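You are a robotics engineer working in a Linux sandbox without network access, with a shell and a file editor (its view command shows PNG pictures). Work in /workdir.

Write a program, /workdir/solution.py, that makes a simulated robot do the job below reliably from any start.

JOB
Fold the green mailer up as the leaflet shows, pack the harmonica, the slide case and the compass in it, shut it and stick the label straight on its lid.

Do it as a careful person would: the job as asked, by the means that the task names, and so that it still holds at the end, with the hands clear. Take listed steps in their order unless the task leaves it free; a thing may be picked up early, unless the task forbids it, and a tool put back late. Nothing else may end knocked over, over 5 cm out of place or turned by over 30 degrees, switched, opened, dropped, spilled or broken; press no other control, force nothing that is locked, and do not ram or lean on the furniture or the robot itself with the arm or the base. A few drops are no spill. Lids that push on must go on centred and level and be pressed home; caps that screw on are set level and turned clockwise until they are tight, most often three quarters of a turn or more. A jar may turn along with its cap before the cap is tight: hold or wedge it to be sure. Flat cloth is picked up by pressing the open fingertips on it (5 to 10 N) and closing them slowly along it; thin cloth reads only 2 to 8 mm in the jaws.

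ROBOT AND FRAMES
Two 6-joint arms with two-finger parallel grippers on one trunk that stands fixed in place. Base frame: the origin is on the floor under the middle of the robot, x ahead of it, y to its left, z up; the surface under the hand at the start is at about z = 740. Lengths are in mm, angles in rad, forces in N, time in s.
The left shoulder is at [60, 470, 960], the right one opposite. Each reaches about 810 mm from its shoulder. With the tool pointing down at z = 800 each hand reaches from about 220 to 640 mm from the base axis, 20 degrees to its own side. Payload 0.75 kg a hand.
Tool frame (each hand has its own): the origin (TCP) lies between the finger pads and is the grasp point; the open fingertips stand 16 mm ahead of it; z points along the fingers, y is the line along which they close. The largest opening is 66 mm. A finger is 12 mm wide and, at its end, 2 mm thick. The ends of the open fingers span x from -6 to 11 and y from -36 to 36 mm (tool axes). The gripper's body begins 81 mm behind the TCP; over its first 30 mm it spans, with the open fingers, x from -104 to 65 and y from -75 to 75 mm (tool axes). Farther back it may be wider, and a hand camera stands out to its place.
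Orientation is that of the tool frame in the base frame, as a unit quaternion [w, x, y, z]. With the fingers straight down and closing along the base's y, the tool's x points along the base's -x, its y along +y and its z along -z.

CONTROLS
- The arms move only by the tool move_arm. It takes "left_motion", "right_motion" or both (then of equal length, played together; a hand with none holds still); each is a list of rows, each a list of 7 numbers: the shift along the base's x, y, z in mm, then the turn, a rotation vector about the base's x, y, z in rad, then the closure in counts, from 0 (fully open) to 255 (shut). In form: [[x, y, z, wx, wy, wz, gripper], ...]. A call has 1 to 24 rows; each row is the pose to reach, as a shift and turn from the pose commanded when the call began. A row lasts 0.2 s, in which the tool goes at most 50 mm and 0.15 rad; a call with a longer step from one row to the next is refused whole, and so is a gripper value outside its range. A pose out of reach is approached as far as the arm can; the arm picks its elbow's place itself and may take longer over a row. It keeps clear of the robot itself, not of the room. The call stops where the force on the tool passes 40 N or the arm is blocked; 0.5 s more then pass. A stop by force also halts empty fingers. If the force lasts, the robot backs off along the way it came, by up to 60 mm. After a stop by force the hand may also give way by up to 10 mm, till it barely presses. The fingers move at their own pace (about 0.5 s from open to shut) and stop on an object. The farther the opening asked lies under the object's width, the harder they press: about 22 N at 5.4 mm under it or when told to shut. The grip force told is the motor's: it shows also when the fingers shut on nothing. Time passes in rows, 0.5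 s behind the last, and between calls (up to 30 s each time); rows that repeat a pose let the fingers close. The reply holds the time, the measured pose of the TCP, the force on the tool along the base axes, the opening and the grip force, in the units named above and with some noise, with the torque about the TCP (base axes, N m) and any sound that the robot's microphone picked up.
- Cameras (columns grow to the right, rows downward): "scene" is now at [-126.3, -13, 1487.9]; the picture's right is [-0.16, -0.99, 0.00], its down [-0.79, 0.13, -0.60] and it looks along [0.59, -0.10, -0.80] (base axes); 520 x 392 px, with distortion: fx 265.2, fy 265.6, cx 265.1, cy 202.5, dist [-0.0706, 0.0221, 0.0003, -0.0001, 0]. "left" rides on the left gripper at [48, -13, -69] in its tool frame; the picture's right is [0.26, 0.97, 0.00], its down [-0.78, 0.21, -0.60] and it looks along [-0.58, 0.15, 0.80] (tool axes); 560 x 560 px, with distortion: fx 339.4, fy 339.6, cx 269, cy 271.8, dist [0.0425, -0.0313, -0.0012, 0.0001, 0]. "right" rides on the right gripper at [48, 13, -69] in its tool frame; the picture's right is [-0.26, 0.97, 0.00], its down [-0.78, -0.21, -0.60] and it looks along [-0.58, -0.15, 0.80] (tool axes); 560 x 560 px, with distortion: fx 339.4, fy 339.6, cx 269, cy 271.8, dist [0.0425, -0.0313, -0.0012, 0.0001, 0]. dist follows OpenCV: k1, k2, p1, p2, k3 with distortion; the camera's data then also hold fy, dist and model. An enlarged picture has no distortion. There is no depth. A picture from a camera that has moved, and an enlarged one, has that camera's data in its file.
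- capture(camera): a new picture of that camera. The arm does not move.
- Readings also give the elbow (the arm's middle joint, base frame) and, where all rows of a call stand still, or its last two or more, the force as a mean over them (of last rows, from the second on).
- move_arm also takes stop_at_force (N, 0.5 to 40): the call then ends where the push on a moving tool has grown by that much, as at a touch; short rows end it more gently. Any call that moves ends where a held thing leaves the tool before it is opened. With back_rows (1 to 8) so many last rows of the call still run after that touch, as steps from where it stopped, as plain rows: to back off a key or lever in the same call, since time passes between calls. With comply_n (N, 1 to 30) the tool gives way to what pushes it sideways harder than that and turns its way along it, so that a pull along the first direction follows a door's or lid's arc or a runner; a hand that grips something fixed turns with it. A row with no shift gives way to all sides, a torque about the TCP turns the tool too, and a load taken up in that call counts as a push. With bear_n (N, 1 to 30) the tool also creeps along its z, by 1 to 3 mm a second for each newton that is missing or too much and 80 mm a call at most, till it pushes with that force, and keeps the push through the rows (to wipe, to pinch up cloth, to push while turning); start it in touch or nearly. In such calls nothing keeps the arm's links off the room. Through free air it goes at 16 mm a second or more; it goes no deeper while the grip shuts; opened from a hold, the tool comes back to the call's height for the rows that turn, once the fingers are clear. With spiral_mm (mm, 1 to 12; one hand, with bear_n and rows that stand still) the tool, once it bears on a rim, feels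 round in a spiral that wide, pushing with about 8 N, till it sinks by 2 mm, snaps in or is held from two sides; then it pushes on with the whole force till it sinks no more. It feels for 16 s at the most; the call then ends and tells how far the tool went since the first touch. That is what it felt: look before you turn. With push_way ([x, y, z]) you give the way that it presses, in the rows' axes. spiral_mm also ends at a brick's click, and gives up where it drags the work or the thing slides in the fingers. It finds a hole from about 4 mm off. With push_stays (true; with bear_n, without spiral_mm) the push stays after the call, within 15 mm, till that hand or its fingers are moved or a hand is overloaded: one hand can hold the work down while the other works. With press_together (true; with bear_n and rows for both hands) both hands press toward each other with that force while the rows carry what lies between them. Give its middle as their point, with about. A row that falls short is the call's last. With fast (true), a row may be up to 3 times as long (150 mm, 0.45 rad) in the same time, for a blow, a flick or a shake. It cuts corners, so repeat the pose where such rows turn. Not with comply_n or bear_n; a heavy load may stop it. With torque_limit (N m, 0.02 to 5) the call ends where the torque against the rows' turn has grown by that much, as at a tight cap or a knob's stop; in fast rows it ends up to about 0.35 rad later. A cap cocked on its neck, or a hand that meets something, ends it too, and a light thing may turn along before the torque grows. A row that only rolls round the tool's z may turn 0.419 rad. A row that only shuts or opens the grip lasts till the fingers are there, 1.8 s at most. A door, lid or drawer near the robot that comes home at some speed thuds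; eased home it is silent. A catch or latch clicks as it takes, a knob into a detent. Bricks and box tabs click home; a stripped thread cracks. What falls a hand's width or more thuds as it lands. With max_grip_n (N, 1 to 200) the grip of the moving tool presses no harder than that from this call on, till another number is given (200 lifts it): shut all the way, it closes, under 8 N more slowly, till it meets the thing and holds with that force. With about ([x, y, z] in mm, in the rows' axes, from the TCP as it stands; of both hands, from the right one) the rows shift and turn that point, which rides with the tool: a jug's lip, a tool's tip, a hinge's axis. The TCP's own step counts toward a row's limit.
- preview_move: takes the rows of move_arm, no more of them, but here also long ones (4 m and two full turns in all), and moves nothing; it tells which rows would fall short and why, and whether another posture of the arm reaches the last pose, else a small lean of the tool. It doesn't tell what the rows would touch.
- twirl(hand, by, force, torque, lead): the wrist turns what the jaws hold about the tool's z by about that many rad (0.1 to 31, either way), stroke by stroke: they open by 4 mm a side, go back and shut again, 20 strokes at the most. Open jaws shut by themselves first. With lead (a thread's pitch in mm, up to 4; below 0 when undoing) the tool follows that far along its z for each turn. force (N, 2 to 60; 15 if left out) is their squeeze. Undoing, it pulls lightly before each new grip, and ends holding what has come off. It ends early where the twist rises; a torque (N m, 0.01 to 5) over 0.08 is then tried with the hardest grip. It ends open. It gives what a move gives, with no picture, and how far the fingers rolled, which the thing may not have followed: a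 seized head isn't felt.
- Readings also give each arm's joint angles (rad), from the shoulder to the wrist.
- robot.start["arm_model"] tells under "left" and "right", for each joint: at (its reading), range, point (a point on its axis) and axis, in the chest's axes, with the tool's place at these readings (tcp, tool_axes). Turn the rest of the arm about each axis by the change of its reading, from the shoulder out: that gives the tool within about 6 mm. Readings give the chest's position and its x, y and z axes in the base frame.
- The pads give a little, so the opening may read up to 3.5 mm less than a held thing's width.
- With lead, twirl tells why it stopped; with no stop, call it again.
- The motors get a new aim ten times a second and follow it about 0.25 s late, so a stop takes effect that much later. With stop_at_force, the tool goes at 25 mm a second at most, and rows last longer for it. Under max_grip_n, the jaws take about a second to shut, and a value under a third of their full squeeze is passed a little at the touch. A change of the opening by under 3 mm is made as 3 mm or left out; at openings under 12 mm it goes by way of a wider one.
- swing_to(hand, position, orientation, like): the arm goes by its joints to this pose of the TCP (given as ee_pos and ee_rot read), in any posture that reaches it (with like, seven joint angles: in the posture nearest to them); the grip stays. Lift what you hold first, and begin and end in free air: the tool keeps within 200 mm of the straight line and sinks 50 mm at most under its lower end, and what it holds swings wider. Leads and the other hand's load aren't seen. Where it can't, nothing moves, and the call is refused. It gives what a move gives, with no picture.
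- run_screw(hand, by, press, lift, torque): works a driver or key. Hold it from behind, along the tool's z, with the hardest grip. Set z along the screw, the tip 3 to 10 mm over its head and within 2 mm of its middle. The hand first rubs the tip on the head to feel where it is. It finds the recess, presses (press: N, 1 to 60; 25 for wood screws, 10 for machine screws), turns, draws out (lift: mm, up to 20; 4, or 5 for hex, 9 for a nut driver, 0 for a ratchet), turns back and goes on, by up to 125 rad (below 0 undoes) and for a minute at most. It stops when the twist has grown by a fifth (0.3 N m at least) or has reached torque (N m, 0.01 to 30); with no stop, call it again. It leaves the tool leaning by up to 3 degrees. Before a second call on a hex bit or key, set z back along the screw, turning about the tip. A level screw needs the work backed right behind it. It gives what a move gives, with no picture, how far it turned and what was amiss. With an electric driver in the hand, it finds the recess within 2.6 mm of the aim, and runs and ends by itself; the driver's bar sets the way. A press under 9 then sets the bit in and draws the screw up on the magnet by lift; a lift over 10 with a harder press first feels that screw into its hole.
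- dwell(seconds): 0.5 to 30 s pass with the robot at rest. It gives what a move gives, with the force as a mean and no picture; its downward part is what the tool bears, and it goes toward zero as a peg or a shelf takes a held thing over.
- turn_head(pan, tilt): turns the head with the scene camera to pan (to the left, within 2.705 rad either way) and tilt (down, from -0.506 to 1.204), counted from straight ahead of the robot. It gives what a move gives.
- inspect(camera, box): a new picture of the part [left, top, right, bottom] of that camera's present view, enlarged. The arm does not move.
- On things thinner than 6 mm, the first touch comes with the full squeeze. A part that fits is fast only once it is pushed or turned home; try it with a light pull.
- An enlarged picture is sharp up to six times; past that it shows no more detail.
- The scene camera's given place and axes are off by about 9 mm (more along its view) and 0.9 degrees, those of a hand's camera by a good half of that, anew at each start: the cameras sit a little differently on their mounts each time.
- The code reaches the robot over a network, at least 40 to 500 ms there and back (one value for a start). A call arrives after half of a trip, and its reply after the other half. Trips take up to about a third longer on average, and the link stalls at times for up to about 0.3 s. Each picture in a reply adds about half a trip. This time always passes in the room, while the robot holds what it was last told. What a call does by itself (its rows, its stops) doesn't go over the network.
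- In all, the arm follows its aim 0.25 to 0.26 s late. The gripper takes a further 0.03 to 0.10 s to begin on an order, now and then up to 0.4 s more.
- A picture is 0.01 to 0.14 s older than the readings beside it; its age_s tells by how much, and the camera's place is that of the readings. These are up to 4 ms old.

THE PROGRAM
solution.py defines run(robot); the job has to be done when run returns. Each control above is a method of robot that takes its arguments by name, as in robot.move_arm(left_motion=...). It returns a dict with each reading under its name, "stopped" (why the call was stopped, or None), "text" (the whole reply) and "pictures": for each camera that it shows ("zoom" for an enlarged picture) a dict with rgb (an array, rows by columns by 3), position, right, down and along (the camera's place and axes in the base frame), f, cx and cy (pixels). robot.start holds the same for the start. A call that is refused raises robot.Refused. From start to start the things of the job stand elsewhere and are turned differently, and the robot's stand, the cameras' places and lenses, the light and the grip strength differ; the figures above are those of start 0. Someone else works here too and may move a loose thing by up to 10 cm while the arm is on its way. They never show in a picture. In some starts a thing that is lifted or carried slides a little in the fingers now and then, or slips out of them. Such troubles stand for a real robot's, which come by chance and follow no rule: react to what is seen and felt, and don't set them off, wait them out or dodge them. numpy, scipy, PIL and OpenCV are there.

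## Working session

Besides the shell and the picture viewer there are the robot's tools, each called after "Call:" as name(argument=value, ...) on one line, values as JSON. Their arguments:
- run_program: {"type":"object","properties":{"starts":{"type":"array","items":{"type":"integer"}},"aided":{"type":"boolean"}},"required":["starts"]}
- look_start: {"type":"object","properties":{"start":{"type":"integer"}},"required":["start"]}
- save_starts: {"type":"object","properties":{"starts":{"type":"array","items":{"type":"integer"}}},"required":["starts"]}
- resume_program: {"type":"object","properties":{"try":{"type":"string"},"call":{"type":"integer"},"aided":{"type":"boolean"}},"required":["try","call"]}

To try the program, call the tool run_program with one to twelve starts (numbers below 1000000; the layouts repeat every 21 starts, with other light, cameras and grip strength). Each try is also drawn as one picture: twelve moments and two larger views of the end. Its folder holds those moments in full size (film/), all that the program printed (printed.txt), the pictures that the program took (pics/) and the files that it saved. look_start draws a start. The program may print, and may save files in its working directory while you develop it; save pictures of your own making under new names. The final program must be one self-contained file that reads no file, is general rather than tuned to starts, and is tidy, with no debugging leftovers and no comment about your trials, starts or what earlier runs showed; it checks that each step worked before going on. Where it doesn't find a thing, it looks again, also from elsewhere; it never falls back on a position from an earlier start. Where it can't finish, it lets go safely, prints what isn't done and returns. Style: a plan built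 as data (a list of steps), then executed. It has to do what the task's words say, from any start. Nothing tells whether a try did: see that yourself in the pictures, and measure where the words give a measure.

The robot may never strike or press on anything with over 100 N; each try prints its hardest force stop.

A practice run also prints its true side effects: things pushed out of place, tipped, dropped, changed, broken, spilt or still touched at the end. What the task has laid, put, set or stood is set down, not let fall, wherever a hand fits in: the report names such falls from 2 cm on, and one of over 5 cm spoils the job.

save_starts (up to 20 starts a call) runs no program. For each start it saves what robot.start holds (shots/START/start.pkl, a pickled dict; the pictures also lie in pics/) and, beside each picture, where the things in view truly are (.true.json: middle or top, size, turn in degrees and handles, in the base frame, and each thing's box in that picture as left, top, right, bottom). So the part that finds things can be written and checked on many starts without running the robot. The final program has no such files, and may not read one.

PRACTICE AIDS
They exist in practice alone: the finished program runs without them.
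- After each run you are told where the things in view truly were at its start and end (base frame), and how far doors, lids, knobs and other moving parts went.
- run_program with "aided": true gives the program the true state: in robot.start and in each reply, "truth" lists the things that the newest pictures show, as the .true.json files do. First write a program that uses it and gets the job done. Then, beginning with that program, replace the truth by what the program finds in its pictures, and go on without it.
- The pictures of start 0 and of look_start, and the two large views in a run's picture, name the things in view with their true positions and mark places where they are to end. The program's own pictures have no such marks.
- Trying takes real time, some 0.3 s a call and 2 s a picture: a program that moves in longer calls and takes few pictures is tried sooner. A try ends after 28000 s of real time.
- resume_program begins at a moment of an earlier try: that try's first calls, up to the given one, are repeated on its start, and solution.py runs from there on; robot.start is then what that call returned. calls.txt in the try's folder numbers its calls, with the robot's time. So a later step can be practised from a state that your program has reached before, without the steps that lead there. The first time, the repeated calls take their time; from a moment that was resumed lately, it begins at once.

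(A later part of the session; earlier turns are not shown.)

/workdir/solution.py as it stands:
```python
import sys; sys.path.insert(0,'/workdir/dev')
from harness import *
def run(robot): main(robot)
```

```bash
cd /workdir && wc -l src/*.py && cat src/70_sides.py
```

```text
   91 src/00_head.py
  102 src/10_mailer.py
  360 src/20_arms.py
  175 src/30_vision.py
   94 src/35_calibration.py
  139 src/40_things.py
  143 src/50_job.py
   54 src/55_survey.py
  131 src/60_handling.py
  207 src/65_walls.py
  176 src/70_sides.py
  107 src/75_packing.py
   89 src/80_lid.py
  103 src/85_label.py
   64 src/90_plan.py
 2035 total
# ---------------------------------------------------------------- steps: the side walls

SIDE_WALL = Flat((159.6, 0), ACROSS, 61, sideways(10))


def on_end(y, z, width=OPEN, down=0, roll=0):
    """The flanks of the open fingers on the top edges of the ears, or on the finished side wall.
    The rear fingertip is at (y, z); a roll lifts the other one."""
    return by_finger(np.array([76, y, z]), leaning(-7, 68, roll), width, DEEP, -down * UP)


def inner_wall_back(folds, depth, off=-2):
    """The point depth mm from the inner wall's crease, and the way to push there. The folds are
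    those of the outer wall, the rim and the inner wall."""
    cos, sin = cos_sin(np.cumsum([*folds, 90]))
    ways = np.array([cos, np.zeros(4), sin])
    return ways @ [58, 6.8, depth, off] + [98.2, 0, CARD / 2], ways[:, -1]


def lifting(point, way, lean, force=0, width=OPEN):
    """The outer fingertip at a point, pushing that way."""
    return by_finger(np.array(point), sideways(lean), width, ACROSS, force * way)


def rolling(point, way, lean, force, width):
    """The inner fingertip at a point, pushing that way."""
    return by_finger(point - 3 * DEEP, rot_x(12) @ sideways(lean, True), width, -ACROSS, force * way)


def astride(z, lean, width, force=(0, 0, 0), x=100):
    """The jaws round the side wall, with the outer fingertip on its outside."""
    return by_finger(np.array([x, -3, z]), rot_x(12) @ sideways(lean, True), width, ACROSS, force)


UNDER_EDGE = [lifting((232, 0, 4), UP, 18), lifting((211, 0, 4), UP, 20), lifting((208, 0, 22), UP, 27, 1)]
STANDING_UP = [lifting(*inner_wall_back(folds, depth), lean, force) for folds, depth, lean, force in (
    ((25, 5, 22), 46, 35, 2), ((45, 8, 22), 37, 40, 2), ((70, 8, 20), 18, 48, 2), ((88, 8, 18), 7, 52, 3))]


def raise_side(job, side):
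    """Pry the side's edge off the table, get a finger under it and stand the outer wall up."""
    outer, roll = part(side, "outer"), part(side, "roll")
    if job.state[outer] > 35:
        return
    fold_ears(job, side)
    make_room(job, (-side, [FLOOR_HOLD]), (side, [SIDE_WALL.at(0, 8), *UNDER_EDGE, *STANDING_UP]), *side_work(side))
    press_on(job, {-side: FLOOR_HOLD}, 20, 110 * UP)
    job.travel(side, SIDE_WALL.at(15, 25).shifted(50 * UP))
    for top, press, down in ((40, 9, 5), (44, 12, 8), (48, 14, 11)):
        if job.state[outer] + job.state[roll] < 8:
            pry(job, side, SIDE_WALL, top, press, down, 3)
            job.move(side, SIDE_WALL.at(15, 25).shifted(30 * UP))
            job.look(roll)
    demand(job.state[outer] + job.state[roll] >= 8, "the side wall's edge did not come up")
    job.move(side, UNDER_EDGE[0].shifted(8 * UP), step=12)
    job.move(side, *UNDER_EDGE, step=5)
    job.move(side, *STANDING_UP, step=7); peek(job, '90')
    job.rig.wait(12)
    job.move(side, STANDING_UP[2], lifting(*inner_wall_back((48, 5, 15), 25, -8), 45), step=8)
    job.move(side, job.here(side).backed(40).shifted(40 * UP))
    job.state[outer] = 50
    lift_off(job, -side, approach=110 * UP)
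    job.park()
    job.look(outer, roll)
    demand(job.state[outer] > 35, "the side wall springs back too far")


def stand_walls(job, side):
    """Draw the front and back walls nearly upright by their ears, and then home one after the other,
    with both fingers on the level part of the ears' edges. Past upright the walls are in the way of
    the side's rim, so the fingers spread them again a little."""
    job.hover({side: on_end(37, 120)})
    job.move(side, on_end(37, 110), on_end(37, 76), step=20)
    for _ in range(2):
        job.move(side, on_end(37, 68), on_end(37, 65, OPEN, 8), on_end(26, 60, 46, 8), step=1.5); peek(job, 'stroke')
        job.move(side, on_end(26, 62, 46), on_end(26, 76, 46), on_end(37, 76), step=5)
    job.state.update(front=84, back=80)
    job.look()
    job.move(side, on_end(42, 76, roll=7), on_end(42, 68, roll=7), step=5)
    job.move(side, on_end(42, 64, OPEN, 7, 7), on_end(30, 60, OPEN, 7, 7), step=1.5); peek(job, 'back')
    job.move(side, on_end(31, 60, OPEN, 8, 2), turn=.015)
    job.move(side, on_end(32, 60, 56, 12, -1.7), turn=.015, hold=2); peek(job, 'home')
    job.state.update(front=89, back=89)
    for width, force in ((60, 16), (63.5, 17.5)):
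        job.move(side, on_end(4 + width / 2, 60, width, force, -1.7), hold=2)
        job.look()
        if job.state["front"] < 90.2 and job.state["back"] < 89.8:
            break
    demand(min(job.state["front"], job.state["back"]) > 85.5, "the front and back walls do not stand upright")


def rolling_at(folds, lean, width, force=6, depth=20, off=-2):
    return rolling(*inner_wall_back(folds, depth, off), lean, force, width)


def first_roll(outer, roll):
    """The inner finger comes down outside of the standing side and pushes it over, so near the
    rim that the rim's crease yields before the inner wall's does."""
    return [rolling_at((outer, roll / 2, roll / 2), 14, 40, 0, 46, -22), rolling_at((85, 8, 12), 18, OPEN, 2),
            rolling_at((90, 14, 15), 18, OPEN), rolling_at((90, 50, 17), 20, OPEN), rolling_at((90, 85, 22), 18, 56)]


def over_top(outer, lean, width, height=52, force=(0, 0, 0)):
    """The jaws round the top of a side that is rolled over, with the outer fingertip on the outer wall."""
    axes = sideways(lean) if lean > 30 else rot_x(12) @ sideways(lean, True)
    return by_finger(on_panel({"right outer": outer}, "right outer", 98.2 + height, 0, -3), axes, width, ACROSS, force)


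def up_to_upright(outer, lean, width, height):
    return [over_top(angle, lean, width, height) for angle in np.linspace(outer - 16, 90, 4)]


def bear_on_rim(job, side):
    """Press the rim of a side that is rolled over down flat, so that its crease yields."""
    way = up_to_upright(job.state[part(side, "outer")], 58, 24, 53)
    job.travel(side, way[0].backed(50))
    job.move(side, *way, step=8); peek(job, 'stood')
    job.move(side, over_top(90, 58, 13, 57, (-4, 0, 0)), over_top(90, 58, 10, 54, (-4, 0, -10)),
             over_top(90, 58, 10, 51, (-6, 0, -29)), step=3); peek(job, 'borne')
    job.rig.wait(10)
    job.move(side, over_top(90, 58, 10, 54), *way[::-1], way[0].backed(60), step=8)


PINCHING = [astride(16, 12, 43, x=101), astride(13, 5, 32, x=101), astride(14, 5, 24)]


def side_work(side):
    return [(-side, [on_end(30, 60, 56)]), (side, [*first_roll(50, 18), *PINCHING, astride(16, -14, 10)])]


def pinch_side(job, side):
    """Pinch the inner wall to the outer one and rock the hand till both tabs click home; count the clicks."""
    arm = job.rig.arms[side]
    said = job.move(side, *PINCHING[:2], step=4, turn=.05); peek(job, '32')
    demand(arm.miss() < 13, "the inner wall does not go down")
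    said += job.move(side, PINCHING[2], step=2)
    said += job.move(side, astride(16, 5, 12).opened(0), step=2, hold=5, max_grip_n=200); peek(job, 'shut')
    demand(arm.width < 16, "the walls do not come together")
    for lean in (5, -2, -8, -14):
        if said.count("click") < 2:
            said += job.move(side, astride(16, lean, 10, -8 * UP).opened(0), hold=1, turn=.03); peek(job, str(lean))
    job.move(side, astride(16, 0, 10).opened(0), turn=.05)
    job.move(side, astride(16, 0, 10).opened(34), hold=2)
    job.move(side, job.here(side).backed(85), step=15)
    return said.count("click")


def lock_side(job, side):
    """While the other hand holds the mailer and its walls, roll the inner wall in and lock it."""
    outer, roll, was_up = part(side, "outer"), part(side, "roll"), job.locked(side)
    make_room(job, *side_work(side))
    if job.locked(-side):
        press_on(job, {-side: on_end(20, 65, 36)}, 12, 50 * UP)
    else:
        stand_walls(job, -side)
        peek(job, 'on ears')
    if was_up or job.state[roll] > 70:
        if not was_up:
            bear_on_rim(job, side)
        way = up_to_upright(job.state[outer], 20, 44, 47)
    else:
        way = first_roll(job.state[outer], job.state[roll])
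    job.travel(side, way[0].shifted(40 * UP))
    job.move(side, *way[:-2], step=8); peek(job, 'up')
    job.state[outer] = 85
    job.confirm()
    job.move(side, way[-2], step=4); peek(job, '50')
    job.move(side, way[-1], step=4); peek(job, 'level')
    job.state.update({outer: 90, roll: 180})
    clicks = pinch_side(job, side)
    lift_off(job, -side, approach=60 * UP)
    job.park()
    job.look(outer, **{part(-side, ear.name): 5 for ear in EARS})
    demand(job.locked(side) and (was_up or clicks), "the side wall's tabs did not take")
    job.state.update({"front": 89.5, "back": 89.5, outer: 90, roll: 180, **{part(side, e.name): 90 for e in EARS}})
```

```bash
cd /workdir && cat dev/final.py && cat dev/build.py && cat src/90_plan.py
```

```text
"""writes the self-contained solution.py"""
import sys,re; sys.path.insert(0,'/workdir/dev')
import build
s=build.source()
s=re.sub(r'; (peek|note)\(job.*','',s)
s=re.sub(r'\n *(peek|note)\(job.*','',s)
assert not re.search(r'peek|note\(|robot\.T\b',s)
compile(s,'solution.py','exec')
open('/workdir/solution.py','w').write(s); print('solution.py',s.count('\n'),'lines; longest',max(map(len,s.split('\n'))))
import glob,sys,types,linecache
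def source(): return ''.join(open(f).read() for f in sorted(glob.glob('/workdir/src/[0-9]*.py')))
def module(write=True):
    src=source() if write else open('/workdir/dev/prog.py').read()
    if write: open('/workdir/dev/prog.py','w').write(src)
    m=types.ModuleType('prog'); sys.modules['prog']=m; linecache.cache['prog']=(len(src),None,src.splitlines(True),'prog'); exec(compile(src,'prog','exec'),m.__dict__); return m
if __name__=='__main__': module(); print('built',len(source().splitlines()),'lines')
# ---------------------------------------------------------------- the plan

def let_go(job):
    """Put back what is carried, ease both hands, open what they grip, draw them back and park them."""
    if job.taken_from and job.rig.arms[RIGHT].width > 8:
        job.go(RIGHT, job.taken_from.shifted(110 * UP))
        job.rig.move({RIGHT: [job.taken_from.shifted(15 * UP), job.taken_from.shifted(1 * UP)]}, step=10)
        release(job, OPEN, 60)
    job.load[RIGHT], job.taken_from = (), None
    for side, arm in sorted(job.rig.arms.items(), key=lambda item: -item[1].aim.tip[2]):
        eased = arm.aim.pushing((0, 0, 0))
        if eased.tip[2] < TABLE + 200:
            if arm.squeeze > 4 and not job.load[side]:
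                eased = eased.opened(min(OPEN, arm.width + 20))
            job.rig.move({side: [eased]}, hold=2, max_grip_n=200)
            job.rig.move({side: [arm.aim.backed(40), arm.aim.backed(70).shifted(40 * UP)]}, step=15)
    job.park()


Step = namedtuple("Step", "aim action arguments folds", defaults=((), ()))
PLAN = [
    Step("find the things and calibrate", survey),
    Step("square the blank", square_blank),
    Step("raise the front wall", raise_front, (), ["front"]),
    Step("raise the back wall", raise_back, (), ["back", HANDLE]),
    Step("fold the right ears in", fold_ears, [RIGHT], ["right front ear", "right back ear"]),
    Step("fold the left ears in", fold_ears, [LEFT], ["left front ear", "left back ear"]),
    Step("raise the right side wall", raise_side, [RIGHT], ["right outer", "right roll"]),
    Step("lock the right side wall", lock_side, [RIGHT], ["right outer", "right roll"]),
    Step("raise the left side wall", raise_side, [LEFT], ["left outer", "left roll"]),
    Step("lock the left side wall", lock_side, [LEFT], ["left outer", "left roll"]),
    Step("fold the right wing", fold_wing, [RIGHT], ["right wing"]),
    Step("fold the left wing", fold_wing, [LEFT], ["left wing"]),
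    *[Step(f"pack the {name}", pack, [name]) for name in ITEMS],
    Step("fold the tuck flap", fold_flap, (), ["flap"]),
    Step("shut the lid", shut_lid, (), ["lid", "flap"]),
    Step("lay the label on the lid", lay_label),
    Step("press the label on", press_label),
]
TRIES = 3


def carry_out(job, step):
    for _ in range(TRIES):
        try:
            step.action(job, *step.arguments)
            return True
        except (Failed, job.robot.Refused) as trouble:
            print(f"Trouble while trying to {step.aim}: {trouble}")
        try:
            let_go(job)
            job.look(*step.folds)
        except (Failed, job.robot.Refused) as trouble:
            print(f"Trouble while letting go: {trouble}")
    return False


def run(robot):
    job = Job(robot)
    for number, step in enumerate(PLAN):
        if not carry_out(job, step):
            print("Not done:", "; ".join(step.aim for step in PLAN[number:]))
            return
    print("The mailer is folded, packed, shut and labelled.")
```

```bash
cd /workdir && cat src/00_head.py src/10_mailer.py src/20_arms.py
```

```text
"""Fold the green mailer, pack it, shut it and label it.

The job is the list PLAN at the end of this file. Lengths are in mm, forces in N; angles are in
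degrees, except joint angles and the yaw of a pose (rad). A pose is (x, y, yaw) on the table.
The mailer's frame has its origin under the middle of its floor, x to the right, y towards the
lid and z up. Hand targets are poses of the fingertips.
"""
import re
from collections import namedtuple
from itertools import product

import cv2
import numpy as np
from scipy.ndimage import map_coordinates
from scipy.optimize import least_squares
from scipy.sparse.csgraph import dijkstra
from scipy.spatial import cKDTree
from scipy.spatial.transform import Rotation

TABLE = 740.0
UP = np.array([0, 0, 1.0])
NO_POINTS = np.zeros((0, 3))
LEFT, RIGHT = -1, 1
HAND = {LEFT: "left", RIGHT: "right"}


class Failed(Exception):
    """A step did not have its effect."""


def demand(condition, complaint):
    if not condition:
        raise Failed(complaint)


# ---------------------------------------------------------------- rotations and frames

def unit(v):
    return np.asarray(v, float) / np.linalg.norm(v)


def spin(vector):
    """The rotation matrix of a rotation vector."""
    return cv2.Rodrigues(np.array(vector, float))[0]


def turn_between(start, end):
    return Rotation.from_matrix(end @ start.T).as_rotvec()


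def rot_x(degrees):
    return spin([np.radians(degrees), 0, 0])


def rot_y(degrees):
    return spin([0, np.radians(degrees), 0])


def rot_z(degrees):
    return spin([0, 0, np.radians(degrees)])


def cos_sin(degrees):
    return np.cos(np.radians(degrees)), np.sin(np.radians(degrees))


def tool_axes(fingers, jaws):
    """The orientation whose fingers point one way and close along another."""
    z = unit(fingers)
    y = unit(np.asarray(jaws, float) - z * np.dot(jaws, z))
    return np.c_[np.cross(y, z), y, z]


def frame(pose):
    return spin([0, 0, pose[2]]), np.array([pose[0], pose[1], TABLE])


def to_world(pose, points):
    rot, origin = frame(pose)
    return np.asarray(points, float) @ rot.T + origin


def to_local(pose, points):
    rot, origin = frame(pose)
    return (np.asarray(points, float) - origin) @ rot


def lattice(xs, ys, zs):
    return np.stack(np.meshgrid(xs, ys, zs, indexing="ij"), -1).reshape(-1, 3).astype(float)


# ---------------------------------------------------------------- the mailer as a hinged model

CARD = 2.8
Panel = namedtuple("Panel", "parent hinge outward outline")


def part(side, name):
    return HAND[side] + " " + name


def make_panels():
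    def square(x0, x1, y0, y1):
        return [(x0, y0), (x1, y0), (x1, y1), (x0, y1)]

    flap = [(83, 224.5), (83, 254), (81, 263.5), (76, 271), (68.5, 276), (59, 278)]
    ear = [(95, 60.5), (148, 61), (148, 97.8), (122.5, 111.8), (95, 113.8)]
    wing = [(87, 118), (96, 118.5), (105, 123.5), (126, 147.5), (137, 164), (137, 201.5), (87, 219)]
    panels = {
        "floor": Panel(None, None, None, square(-98, 98, -56.5, 56.5)),
        "front": Panel("floor", (0, -56.5), (0, -1), square(-96, 96, -115.3, -56.5)),
        "back": Panel("floor", (0, 56.5), (0, 1), square(-96, 96, 56.5, 115)),
        "lid": Panel("back", (0, 115), (0, 1), square(-88, 88, 115, 224.5)),
        "flap": Panel("lid", (0, 224.5), (0, 1), flap + [(-x, y) for x, y in flap[::-1]]),
    }
    for s in HAND:
        for name, parent, hinge, outline in (
                ("front ear", "front", 95, [(x, -y) for x, y in ear]),
                ("back ear", "back", 95, ear),
                ("outer", "floor", 98.2, square(98.2, 156.2, -58, 58)),
                ("rim", part(s, "outer"), 156.2, square(156.2, 163, -54, 54)),
                ("inner", part(s, "rim"), 163, [(163, -54), (220.5, -51), (220.5, 51), (163, 54)]),
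                ("wing", "lid", 87, wing)):
            panels[part(s, name)] = Panel(parent, (s * hinge, 0), (s, 0), [(s * x, y) for x, y in outline])
    return {name: p._replace(outline=np.array(p.outline, float)) for name, p in panels.items()}


PANELS = make_panels()
FOLDS = [name.replace("inner", "roll") for name in PANELS if not name.endswith(("floor", "rim"))]


def borders(outline):
    """The corners, next corners and outward normals of a convex outline."""
    ends = np.roll(outline, -1, 0)
    normals = (ends - outline)[:, ::-1] * [1, -1] / np.linalg.norm(ends - outline, axis=1)[:, None]
    return outline, ends, normals * np.sign((outline[0] - outline.mean(0)) @ normals[0])


def within(outline, points):
    corners, _, normals = borders(outline)
    return (points[:, :2] @ normals.T - (corners * normals).sum(1)).max(1) < 0


def cut_edges(outline):
    """Short pieces (start, end, outward normal) of an outline where no other panel joins it."""
    pieces = []
    for a, b, normal in zip(*borders(outline)):
        stops = np.linspace(a, b, int(np.linalg.norm(b - a) / 8) + 2)
        pieces += [(p, q, normal) for p, q in zip(stops, stops[1:])]
    pieces = np.array(pieces)
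    beyond = (pieces[:, 0] + pieces[:, 1]) / 2 + 1.5 * pieces[:, 2]
    return pieces[~np.any([within(p.outline, beyond) for p in PANELS.values()], 0)]


def at_height(points, z):
    return np.concatenate([points, np.full(points.shape[:-1] + (1,), z)], -1)


def fill(outline):
    low, high = outline.min(0) + .5, outline.max(0) - .5
    points = lattice(*[np.linspace(a, b, int((b - a) / 11) + 2) for a, b in zip(low, high)], [CARD / 2])
    return np.vstack([points[within(outline, points)], at_height(outline, CARD / 2)])


CUTS = {name: cut_edges(p.outline) for name, p in PANELS.items()}
FILLS = {name: fill(p.outline) for name, p in PANELS.items()}


def fold_frames(folds):
    """Each panel's (rotation, shift) in the mailer's frame. A side's 'roll' is its rim's and
    its inner wall's folds together."""
    frames = {"floor": (np.eye(3), np.zeros(3))}
    for name, panel in list(PANELS.items())[1:]:
        rolled = name.endswith(("rim", "inner"))
        angle = folds.get(name.split()[0] + " roll", 0) / 2 if rolled else folds.get(name, 0)
        rot = spin(np.radians(angle) * np.array([panel.outward[1], -panel.outward[0], 0]))
        hinge = np.array([*panel.hinge, CARD / 2])
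        outer_rot, shift = frames[panel.parent]
        frames[name] = outer_rot @ rot, outer_rot @ (hinge - rot @ hinge) + shift
    return frames


def on_panel(folds, name, x, y, off=0):
    """Where the point (x, y) of the flat blank lies, off its middle plane towards the inside."""
    rot, shift = fold_frames(folds)[name]
    return rot @ [x, y, CARD / 2 + off] + shift


def card_points(pose, folds):
    return to_world(pose, np.vstack([FILLS[name] @ rot.T + shift
                                     for name, (rot, shift) in fold_frames(folds).items()]))


# ---------------------------------------------------------------- the arms

TIP = np.array([2.5, 0, 16.0])
LINKS = np.array([[0, 0, 0], [59.55, 0, 300], [0, 0, 200], [0, 0, 100], [0, 0, 104.7], [0, 0, 95]])
JOINT_ENDS = np.array([[-3.05, -1.815, .035, -3.05, -1.83, -3.05], [3.05, 1.222, 3.1, 3.05, 2.199, 3.05]])
JOINT_STIFFNESS = np.array([100, 265, 227, 60, 210, 60.0])
DOWN = np.diag([-1.0, 1, -1])
OPEN = 66
Order = namedtuple("Order", "tcp axes width")


class Aim(namedtuple("Aim", "tip axes width force", defaults=(None, (0, 0, 0)))):
    """A pose of the fingertips, the opening (None keeps it) and the force to push with."""

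    def shifted(self, by):
        return self._replace(tip=np.add(self.tip, by))

    def backed(self, by):
        return self.shifted(-by * self.axes[:, 2])

    def opened(self, width):
        return self._replace(width=width)

    def pushing(self, force):
        return self._replace(force=np.multiply(force, 1.0))

    def mirrored(self, side):
        flip = np.array([side, 1, 1])
        return Aim(flip * self.tip, flip[:, None] * self.axes * [1, side, 1], self.width, flip * self.force)

    def based(self, pose, side):
        """In the base frame, an aim that is written for the right hand in the frame of this pose.
        The left hand works in its mirror image."""
        rot, aim = frame(pose)[0], self.mirrored(side)
        return Aim(to_world(pose, aim.tip), rot @ aim.axes, aim.width, rot @ aim.force)

    def seen_from(self, pose, side):
        rot = frame(pose)[0]
        return Aim(to_local(pose, self.tip), rot.T @ self.axes, self.width, rot.T @ self.force).mirrored(side)


def shoulder(side):
    return np.array([60, -470 * side, 960.0])


def forward(side, joints):
    """TCP, tool axes, and each joint's point and axis. The joints may be a stack of postures."""
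    rot, point, pivots, axes = np.eye(3), shoulder(side) + 0 * joints[..., :3], [], []
    for k, link in enumerate(LINKS):
        axis = np.array([0, 0, side] if k in (0, 3, 5) else [0, 1, 0])
        rot = rot @ Rotation.from_rotvec(joints[..., k, None] * axis).as_matrix()
        pivots.append(point)
        axes.append(rot @ axis)
        point = point + rot @ link
    return point, rot, np.stack(pivots, -2), np.stack(axes, -2)


def postures(side, aim):
    """The joints that reach an aim, with the wrist bent down and with it bent up."""
    wrist = aim.tip - aim.axes @ (TIP + [0, 0, 200]) - shoulder(side)
    upper, fore = np.hypot(59.55, 300), 300
    bend = (wrist @ wrist - upper ** 2 - fore ** 2) / (2 * upper * fore)
    if bend > 1:
        raise Failed("a place is out of reach")
    bend, crank, swivel = np.arccos(bend), np.arctan2(59.55, 300), np.arctan2(wrist[1], wrist[0])
    lift = (np.arctan2(np.hypot(*wrist[:2]), wrist[2])
            - np.arctan2(fore * np.sin(bend), upper + fore * np.cos(bend)))
    forearm = spin([0, 0, swivel]) @ spin([0, lift + bend, 0])
    a, b, c = Rotation.from_matrix(forearm.T @ aim.axes).as_euler("ZYZ")
    return [np.array([swivel, lift - crank, bend + crank, *angles]) * [side, 1, 1, side, 1, side]
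            for angles in ((a, b, c), (a - np.copysign(np.pi, a), -b, c - np.copysign(np.pi, c)))]


def freedom(side, aims, bent_up=False):
    """How many degrees the joints keep from their ends and from a straight wrist along these aims."""
    try:
        joints = np.unwrap([postures(side, aim)[bent_up] for aim in aims], axis=0)
    except Failed:
        return -90
    return np.degrees(min((joints - JOINT_ENDS[0]).min(), (JOINT_ENDS[1] - joints).min(),
                          abs(joints[:, 4]).min(), joints[:, 2].min() - .45))


def joint_lag(side, joints, heading):
    """How far weight and friction leave the joints off their command when they head that way."""
    _, axes, pivots, joint_axes = forward(side, joints)
    centres = np.vstack([.3 * pivots[1] + .7 * pivots[2], (pivots[2:5] + pivots[3:]) / 2,
                         pivots[5] + axes @ [-12, 0, -5]])
    weights = np.outer([.79, .32, .41, .115, .85], -9.81e-3 * UP)
    upper, fore = (joint_axes[k] @ np.cross(centres[k - 1:] - pivots[k], weights[k - 1:]).sum(0) for k in (1, 2))
    sag = np.array([0, .07 + .145 * upper, .1 * fore, 0, .05, 0])
    friction = np.array([.13, .145 * upper - .09, .55, .15, .25, .2])
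    return np.radians(sag - friction * heading)


def tip_slopes(side, joints):
    """How the fingertips shift with each joint, a row each."""
    tcp, axes, pivots, joint_axes = forward(side, joints)
    return np.cross(joint_axes, tcp + axes @ TIP - pivots)


class Arm:
    """One arm: its readings, the errors in them, and what it was last told."""

    def __init__(self, side, reading):
        self.side = side
        self.errors = np.zeros(12)  # six joint offsets, then the turn and the shift of the camera's mount
        self.read(reading)
        self.rest()

    @property
    def offsets(self):
        return self.errors[:6]

    def read(self, reading):
        name = HAND[self.side]
        self.joints = np.delete(reading[name + "_joint angles"], 2)
        self.tcp, self.width = np.array(reading[name + "_ee_pos"]), reading[name + "_width"]
        self.squeeze = reading[name + "_grasp_force"]

    def true_aim(self):
        tcp, axes = forward(self.side, self.joints + self.offsets)[:2]
        return Aim(self.tcp + tcp - forward(self.side, self.joints)[0] + axes @ TIP, axes, self.width)

    def miss(self):
        return np.linalg.norm(self.true_aim().tip - self.aim.tip)

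    def rest(self):
        self.aim = self.true_aim()
        self.planned, self.heading, self.trim = self.joints, np.zeros(6), np.zeros(6)
        self.order = self.command(self.width)

    def command(self, width):
        joints = self.planned - joint_lag(self.side, self.planned, self.heading) + self.trim
        return Order(*forward(self.side, joints)[:2], width)

    def head_for(self, aim):
        """The command under which the soft joints bring the fingertips to the aim and push there."""
        joints = min(postures(self.side, aim), key=lambda q: abs(q - self.planned).sum()) - self.offsets
        joints += tip_slopes(self.side, joints) @ aim.force / 1000 / JOINT_STIFFNESS
        self.heading = np.clip(self.heading + (joints - self.planned) / np.radians(.08), -1, 1)
        self.aim, self.planned, self.trim = aim, joints, .9 * self.trim
        return self.command(aim.width)

    def correct(self, error):
        """The command that takes this error out of the fingertips' place."""
        slopes = tip_slopes(self.side, self.joints)[:3]
        for k, change in enumerate(-np.linalg.solve(slopes @ slopes.T + 400 * np.eye(3), slopes @ error)):
            if abs(change) * np.linalg.norm(slopes[k]) < .4:
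                continue
            goes_on = self.heading[k] * np.sign(change) > .9
            self.trim[k] = change + (self.trim[k] if goes_on else self.joints[k] - self.planned[k])
            self.heading[k] = np.sign(change)
        return self.command(self.aim.width)


def between(start, end, share):
    """The aim or command part of the way from one to another."""
    return type(start)(*[spin(share * turn_between(a, b)) @ a if np.ndim(a) == 2 else a + share * np.subtract(b, a)
                         for a, b in zip(start, end)])


def in_rows(start, ends, step, turn):
    """Rows that lead all hands through the ends, in steps of at most that length, turn and 3 N."""
    rows = []
    for end in ends:
        sizes = [np.linalg.norm(turn_between(start[s].axes, e.axes)) / turn for s, e in end.items()]
        sizes += [np.linalg.norm(np.subtract(a, b)) / most for s in end
                  for a, b, most in zip(start[s][::3], end[s][::3], (step, 3))]
        count = max(1, int(np.ceil(max(sizes) - 1e-6)))
        rows += [{s: between(start[s], end[s], (k + 1) / count) for s in end} for k in range(count)]
        start = end
    return rows


class Rig:
    """Both arms, moved by aims in the base frame."""

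    def __init__(self, robot):
        self.robot = robot
        self.arms = {side: Arm(side, robot.start) for side in HAND}
        self.hold_still()

    def read(self, reply):
        for arm in self.arms.values():
            arm.read(reply)
        return reply

    def wait(self, seconds):
        self.read(self.robot.dwell(seconds=seconds))

    def set_order(self, arm):
        x, y, z, w = Rotation.from_matrix(arm.order.axes).as_quat()
        return self.read(self.robot.swing_to(hand=HAND[arm.side], position=arm.order.tcp.tolist(),
                                             orientation=np.array([w, x, y, z]).tolist(),
                                             like=np.insert(arm.planned, 2, 0).tolist()))

    def hold_still(self):
        """Command both hands to where they stand, which gives rows a known origin again."""
        for arm in self.arms.values():
            width = arm.order.width
            arm.rest()
            arm.aim, arm.order = arm.aim.opened(width), arm.order._replace(width=width)
            try:
                self.set_order(arm)
            except self.robot.Refused:
                arm.order = Order(*forward(arm.side, arm.joints)[:2], width)

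    def swing(self, side, joints):
        """Go by the joints, through free air, to these true joint angles; by rows where that is refused."""
        arm = self.arms[side]
        arm.planned, arm.trim = joints - arm.offsets, np.zeros(6)
        arm.heading = np.sign(arm.planned - arm.joints)
        tcp, axes = forward(side, joints)[:2]
        before = arm.order
        arm.aim, arm.order = Aim(tcp + axes @ TIP, axes, before.width), arm.command(before.width)
        try:
            stopped = self.set_order(arm)["stopped"]
        except self.robot.Refused:
            goal, arm.order, stopped = arm.order, before, None
            self.play([{side: goal}])
        if stopped:
            self.hold_still()
            raise Failed(stopped)

    def send(self, rows, options):
        motions = {HAND[side] + "_motion": [
            [*(row[side].tcp - arm.order.tcp).tolist(), *turn_between(arm.order.axes, row[side].axes).tolist(),
             int(round(255 * (1 - np.clip(row[side].width / OPEN, 0, 1))))] for row in rows]
            for side, arm in self.arms.items() if side in rows[0]}
        reply = self.read(self.robot.move_arm(**motions, **options))
        for side, order in rows[-1].items():
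            self.arms[side].order = order
        return reply

    def play(self, rows, **options):
        """Send rows of commands and return the replies' text. Card that slides off a finger stops
        a call; the rows then go on."""
        said, stops = "", 0
        while rows:
            orders = {side: arm.order for side, arm in self.arms.items()}
            rows = in_rows(orders, rows, 46, .125)
            far = [k for k, row in enumerate(rows)
                   if any(np.linalg.norm(turn_between(orders[s].axes, row[s].axes)) > 1.3 for s in row)]
            count = min(24, len(rows), *far)
            reply = self.send(rows[:count], options)
            said += reply["text"]
            short = re.search(r"short by ([\d.]+) mm", reply["text"])
            if reply["stopped"] or short:
                plans = {side: dict(vars(arm)) for side, arm in self.arms.items()}
                self.hold_still()
                stops += 1
                harmless = "left the tool" in reply["stopped"] if reply["stopped"] else float(short[1]) < 5
                if stops > 6 or not harmless:
                    raise Failed(reply["stopped"] or "a place is out of reach")
                for side, arm in self.arms.items():
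                    vars(arm).update({key: plans[side][key] for key in ("aim", "planned", "heading", "trim")})
                if reply["stopped"]:
                    count = int(re.search(r"row (\d+)", reply["stopped"])[1]) - 1
                rows = [{**orders, **row} for row in rows]
            rows = rows[count:]
        return said

    def move(self, ways, step=25, turn=.11, hold=0, **options):
        """Lead hands along equally long lists of aims, at step mm and turn rad a row at most."""
        start = {side: self.arms[side].aim for side in ways}
        ends, last = [], start
        for aims in zip(*ways.values()):
            last = {s: a.opened(last[s].width if a.width is None else a.width) for s, a in zip(ways, aims)}
            ends.append(last)
        rows = in_rows(start, ends + ends[-1:] * hold, step, turn)
        orders = [{s: self.arms[s].head_for(aim) for s, aim in row.items()} for row in rows]
        return self.play(orders, **options)

    def settle(self, side):
        """Bring the fingertips close to their aim in free air."""
        arm = self.arms[side]
        for _ in range(3):
            error = arm.true_aim().tip - arm.aim.tip
            if np.linalg.norm(error) < 2.2:
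                break
            self.play([{side: arm.correct(.7 * error)}])


# ---------------------------------------------------------------- ways through free air

HAND_BALLS = np.array([(0, y, -93, 21) for y in range(-60, 61, 20)] + [(0, 0, z, 38) for z in range(-225, -120, 25)]
                      + [(-108, 0, -117, 29), (-85, 0, -117, 29), (-50, 0, -122, 20), (49, 0, -78, 25)])
FINGER_BALLS = np.array([(2.5, 1, 11, 7), (2, 4, -2, 11), (1, 9, -20, 18), (0, 15, -45, 25), (0, 17, -68, 24)])
ROOMY = 25


def hand_balls(width):
    """Balls (x, y, z, radius) in the tool frame that cover a hand."""
    finger = FINGER_BALLS + [0, width / 2, 0, 0]
    return np.vstack([HAND_BALLS, finger, finger * [1, -1, 1, 1]])


def arm_balls(side, joints, width, load=()):
    """Centres and radii of balls that cover an arm and its load in a stack of postures."""
    tcp, axes, pivots, _ = forward(side, joints)
    balls = np.vstack([hand_balls(width), *load])
    shares = np.linspace(0, .85, 7)[:, None]
    forearm = pivots[:, None, 2] * (1 - shares) + pivots[:, None, 4] * shares
    return (np.hstack([tcp[:, None] + balls[:, :3] @ axes.transpose(0, 2, 1), forearm]),
            np.r_[balls[:, 3], np.full(len(shares), 40)])


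def free_room(tree, points):
    """How far points are from the obstacles in the tree and from the robot's trunk."""
    return np.minimum(tree.query(points, distance_upper_bound=80)[0],
                      np.maximum(points[..., 0] - 168, points[..., 2] - 873))


class Router:
    """Finds joint postures that lead one arm clear of the table, the things, the trunk and the other arm."""

    def __init__(self, rig, side, obstacles, load=()):
        self.side, self.arm, self.load = side, rig.arms[side], load
        other = rig.arms[-side]
        centres, self.other_radii = arm_balls(-side, (other.joints + other.offsets)[None], other.width)
        self.other, self.tree = centres[0], cKDTree(obstacles)

    def room(self, joints):
        centres, radii = arm_balls(self.side, joints, self.arm.width, self.load)
        gaps = [free_room(self.tree, centres), centres[..., 2] - TABLE,
                (np.linalg.norm(centres[:, :, None] - self.other, axis=-1) - self.other_radii).min(-1)]
        return (np.min(gaps, 0) - radii).min(1)

    def leg_cost(self, start, end):
        length = np.linalg.norm((end - start) * [1, 1, 1, .4, .5, .3])
        room = self.room(np.linspace(start, end, int(length / .03) + 2))
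        return .1 + length + (np.maximum(0, ROOMY - room) ** 2).sum() / 400 + 30 * (room.min() < 0)

    def stops_near(self, joints):
        tcp, axes = forward(self.side, joints)[:2]
        aim, out = Aim(tcp + axes @ TIP, axes), np.array([0, -self.side, 0])
        for by in (70 * UP, 150 * UP, -80 * axes[:, 2], 60 * UP + 120 * out, 140 * UP + 200 * out):
            if freedom(self.side, [aim.shifted(by)], bool(joints[4] < 0)) > 2:
                yield postures(self.side, aim.shifted(by))[bool(joints[4] < 0)]

    def route(self, goal):
        start = self.arm.joints + self.arm.offsets
        if self.room(np.linspace(start, goal, 40)).min() > ROOMY:
            return [start, goal]
        stops = [start, goal, *self.stops_near(start), *self.stops_near(goal), postures(self.side, home(self.side))[0]]
        costs = np.zeros((len(stops), len(stops)))
        for i, j in zip(*np.triu_indices(len(stops), 1)):
            costs[i, j] = self.leg_cost(stops[i], stops[j])
        before = dijkstra(costs, directed=False, indices=1, return_predecessors=True)[1]
        way = [0]
        while way[-1] != 1:
            way.append(before[way[-1]])
        return [stops[k] for k in way]


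def home(side):
    return Aim(np.array([280, -430.0 * side, 1000]), DOWN)
```

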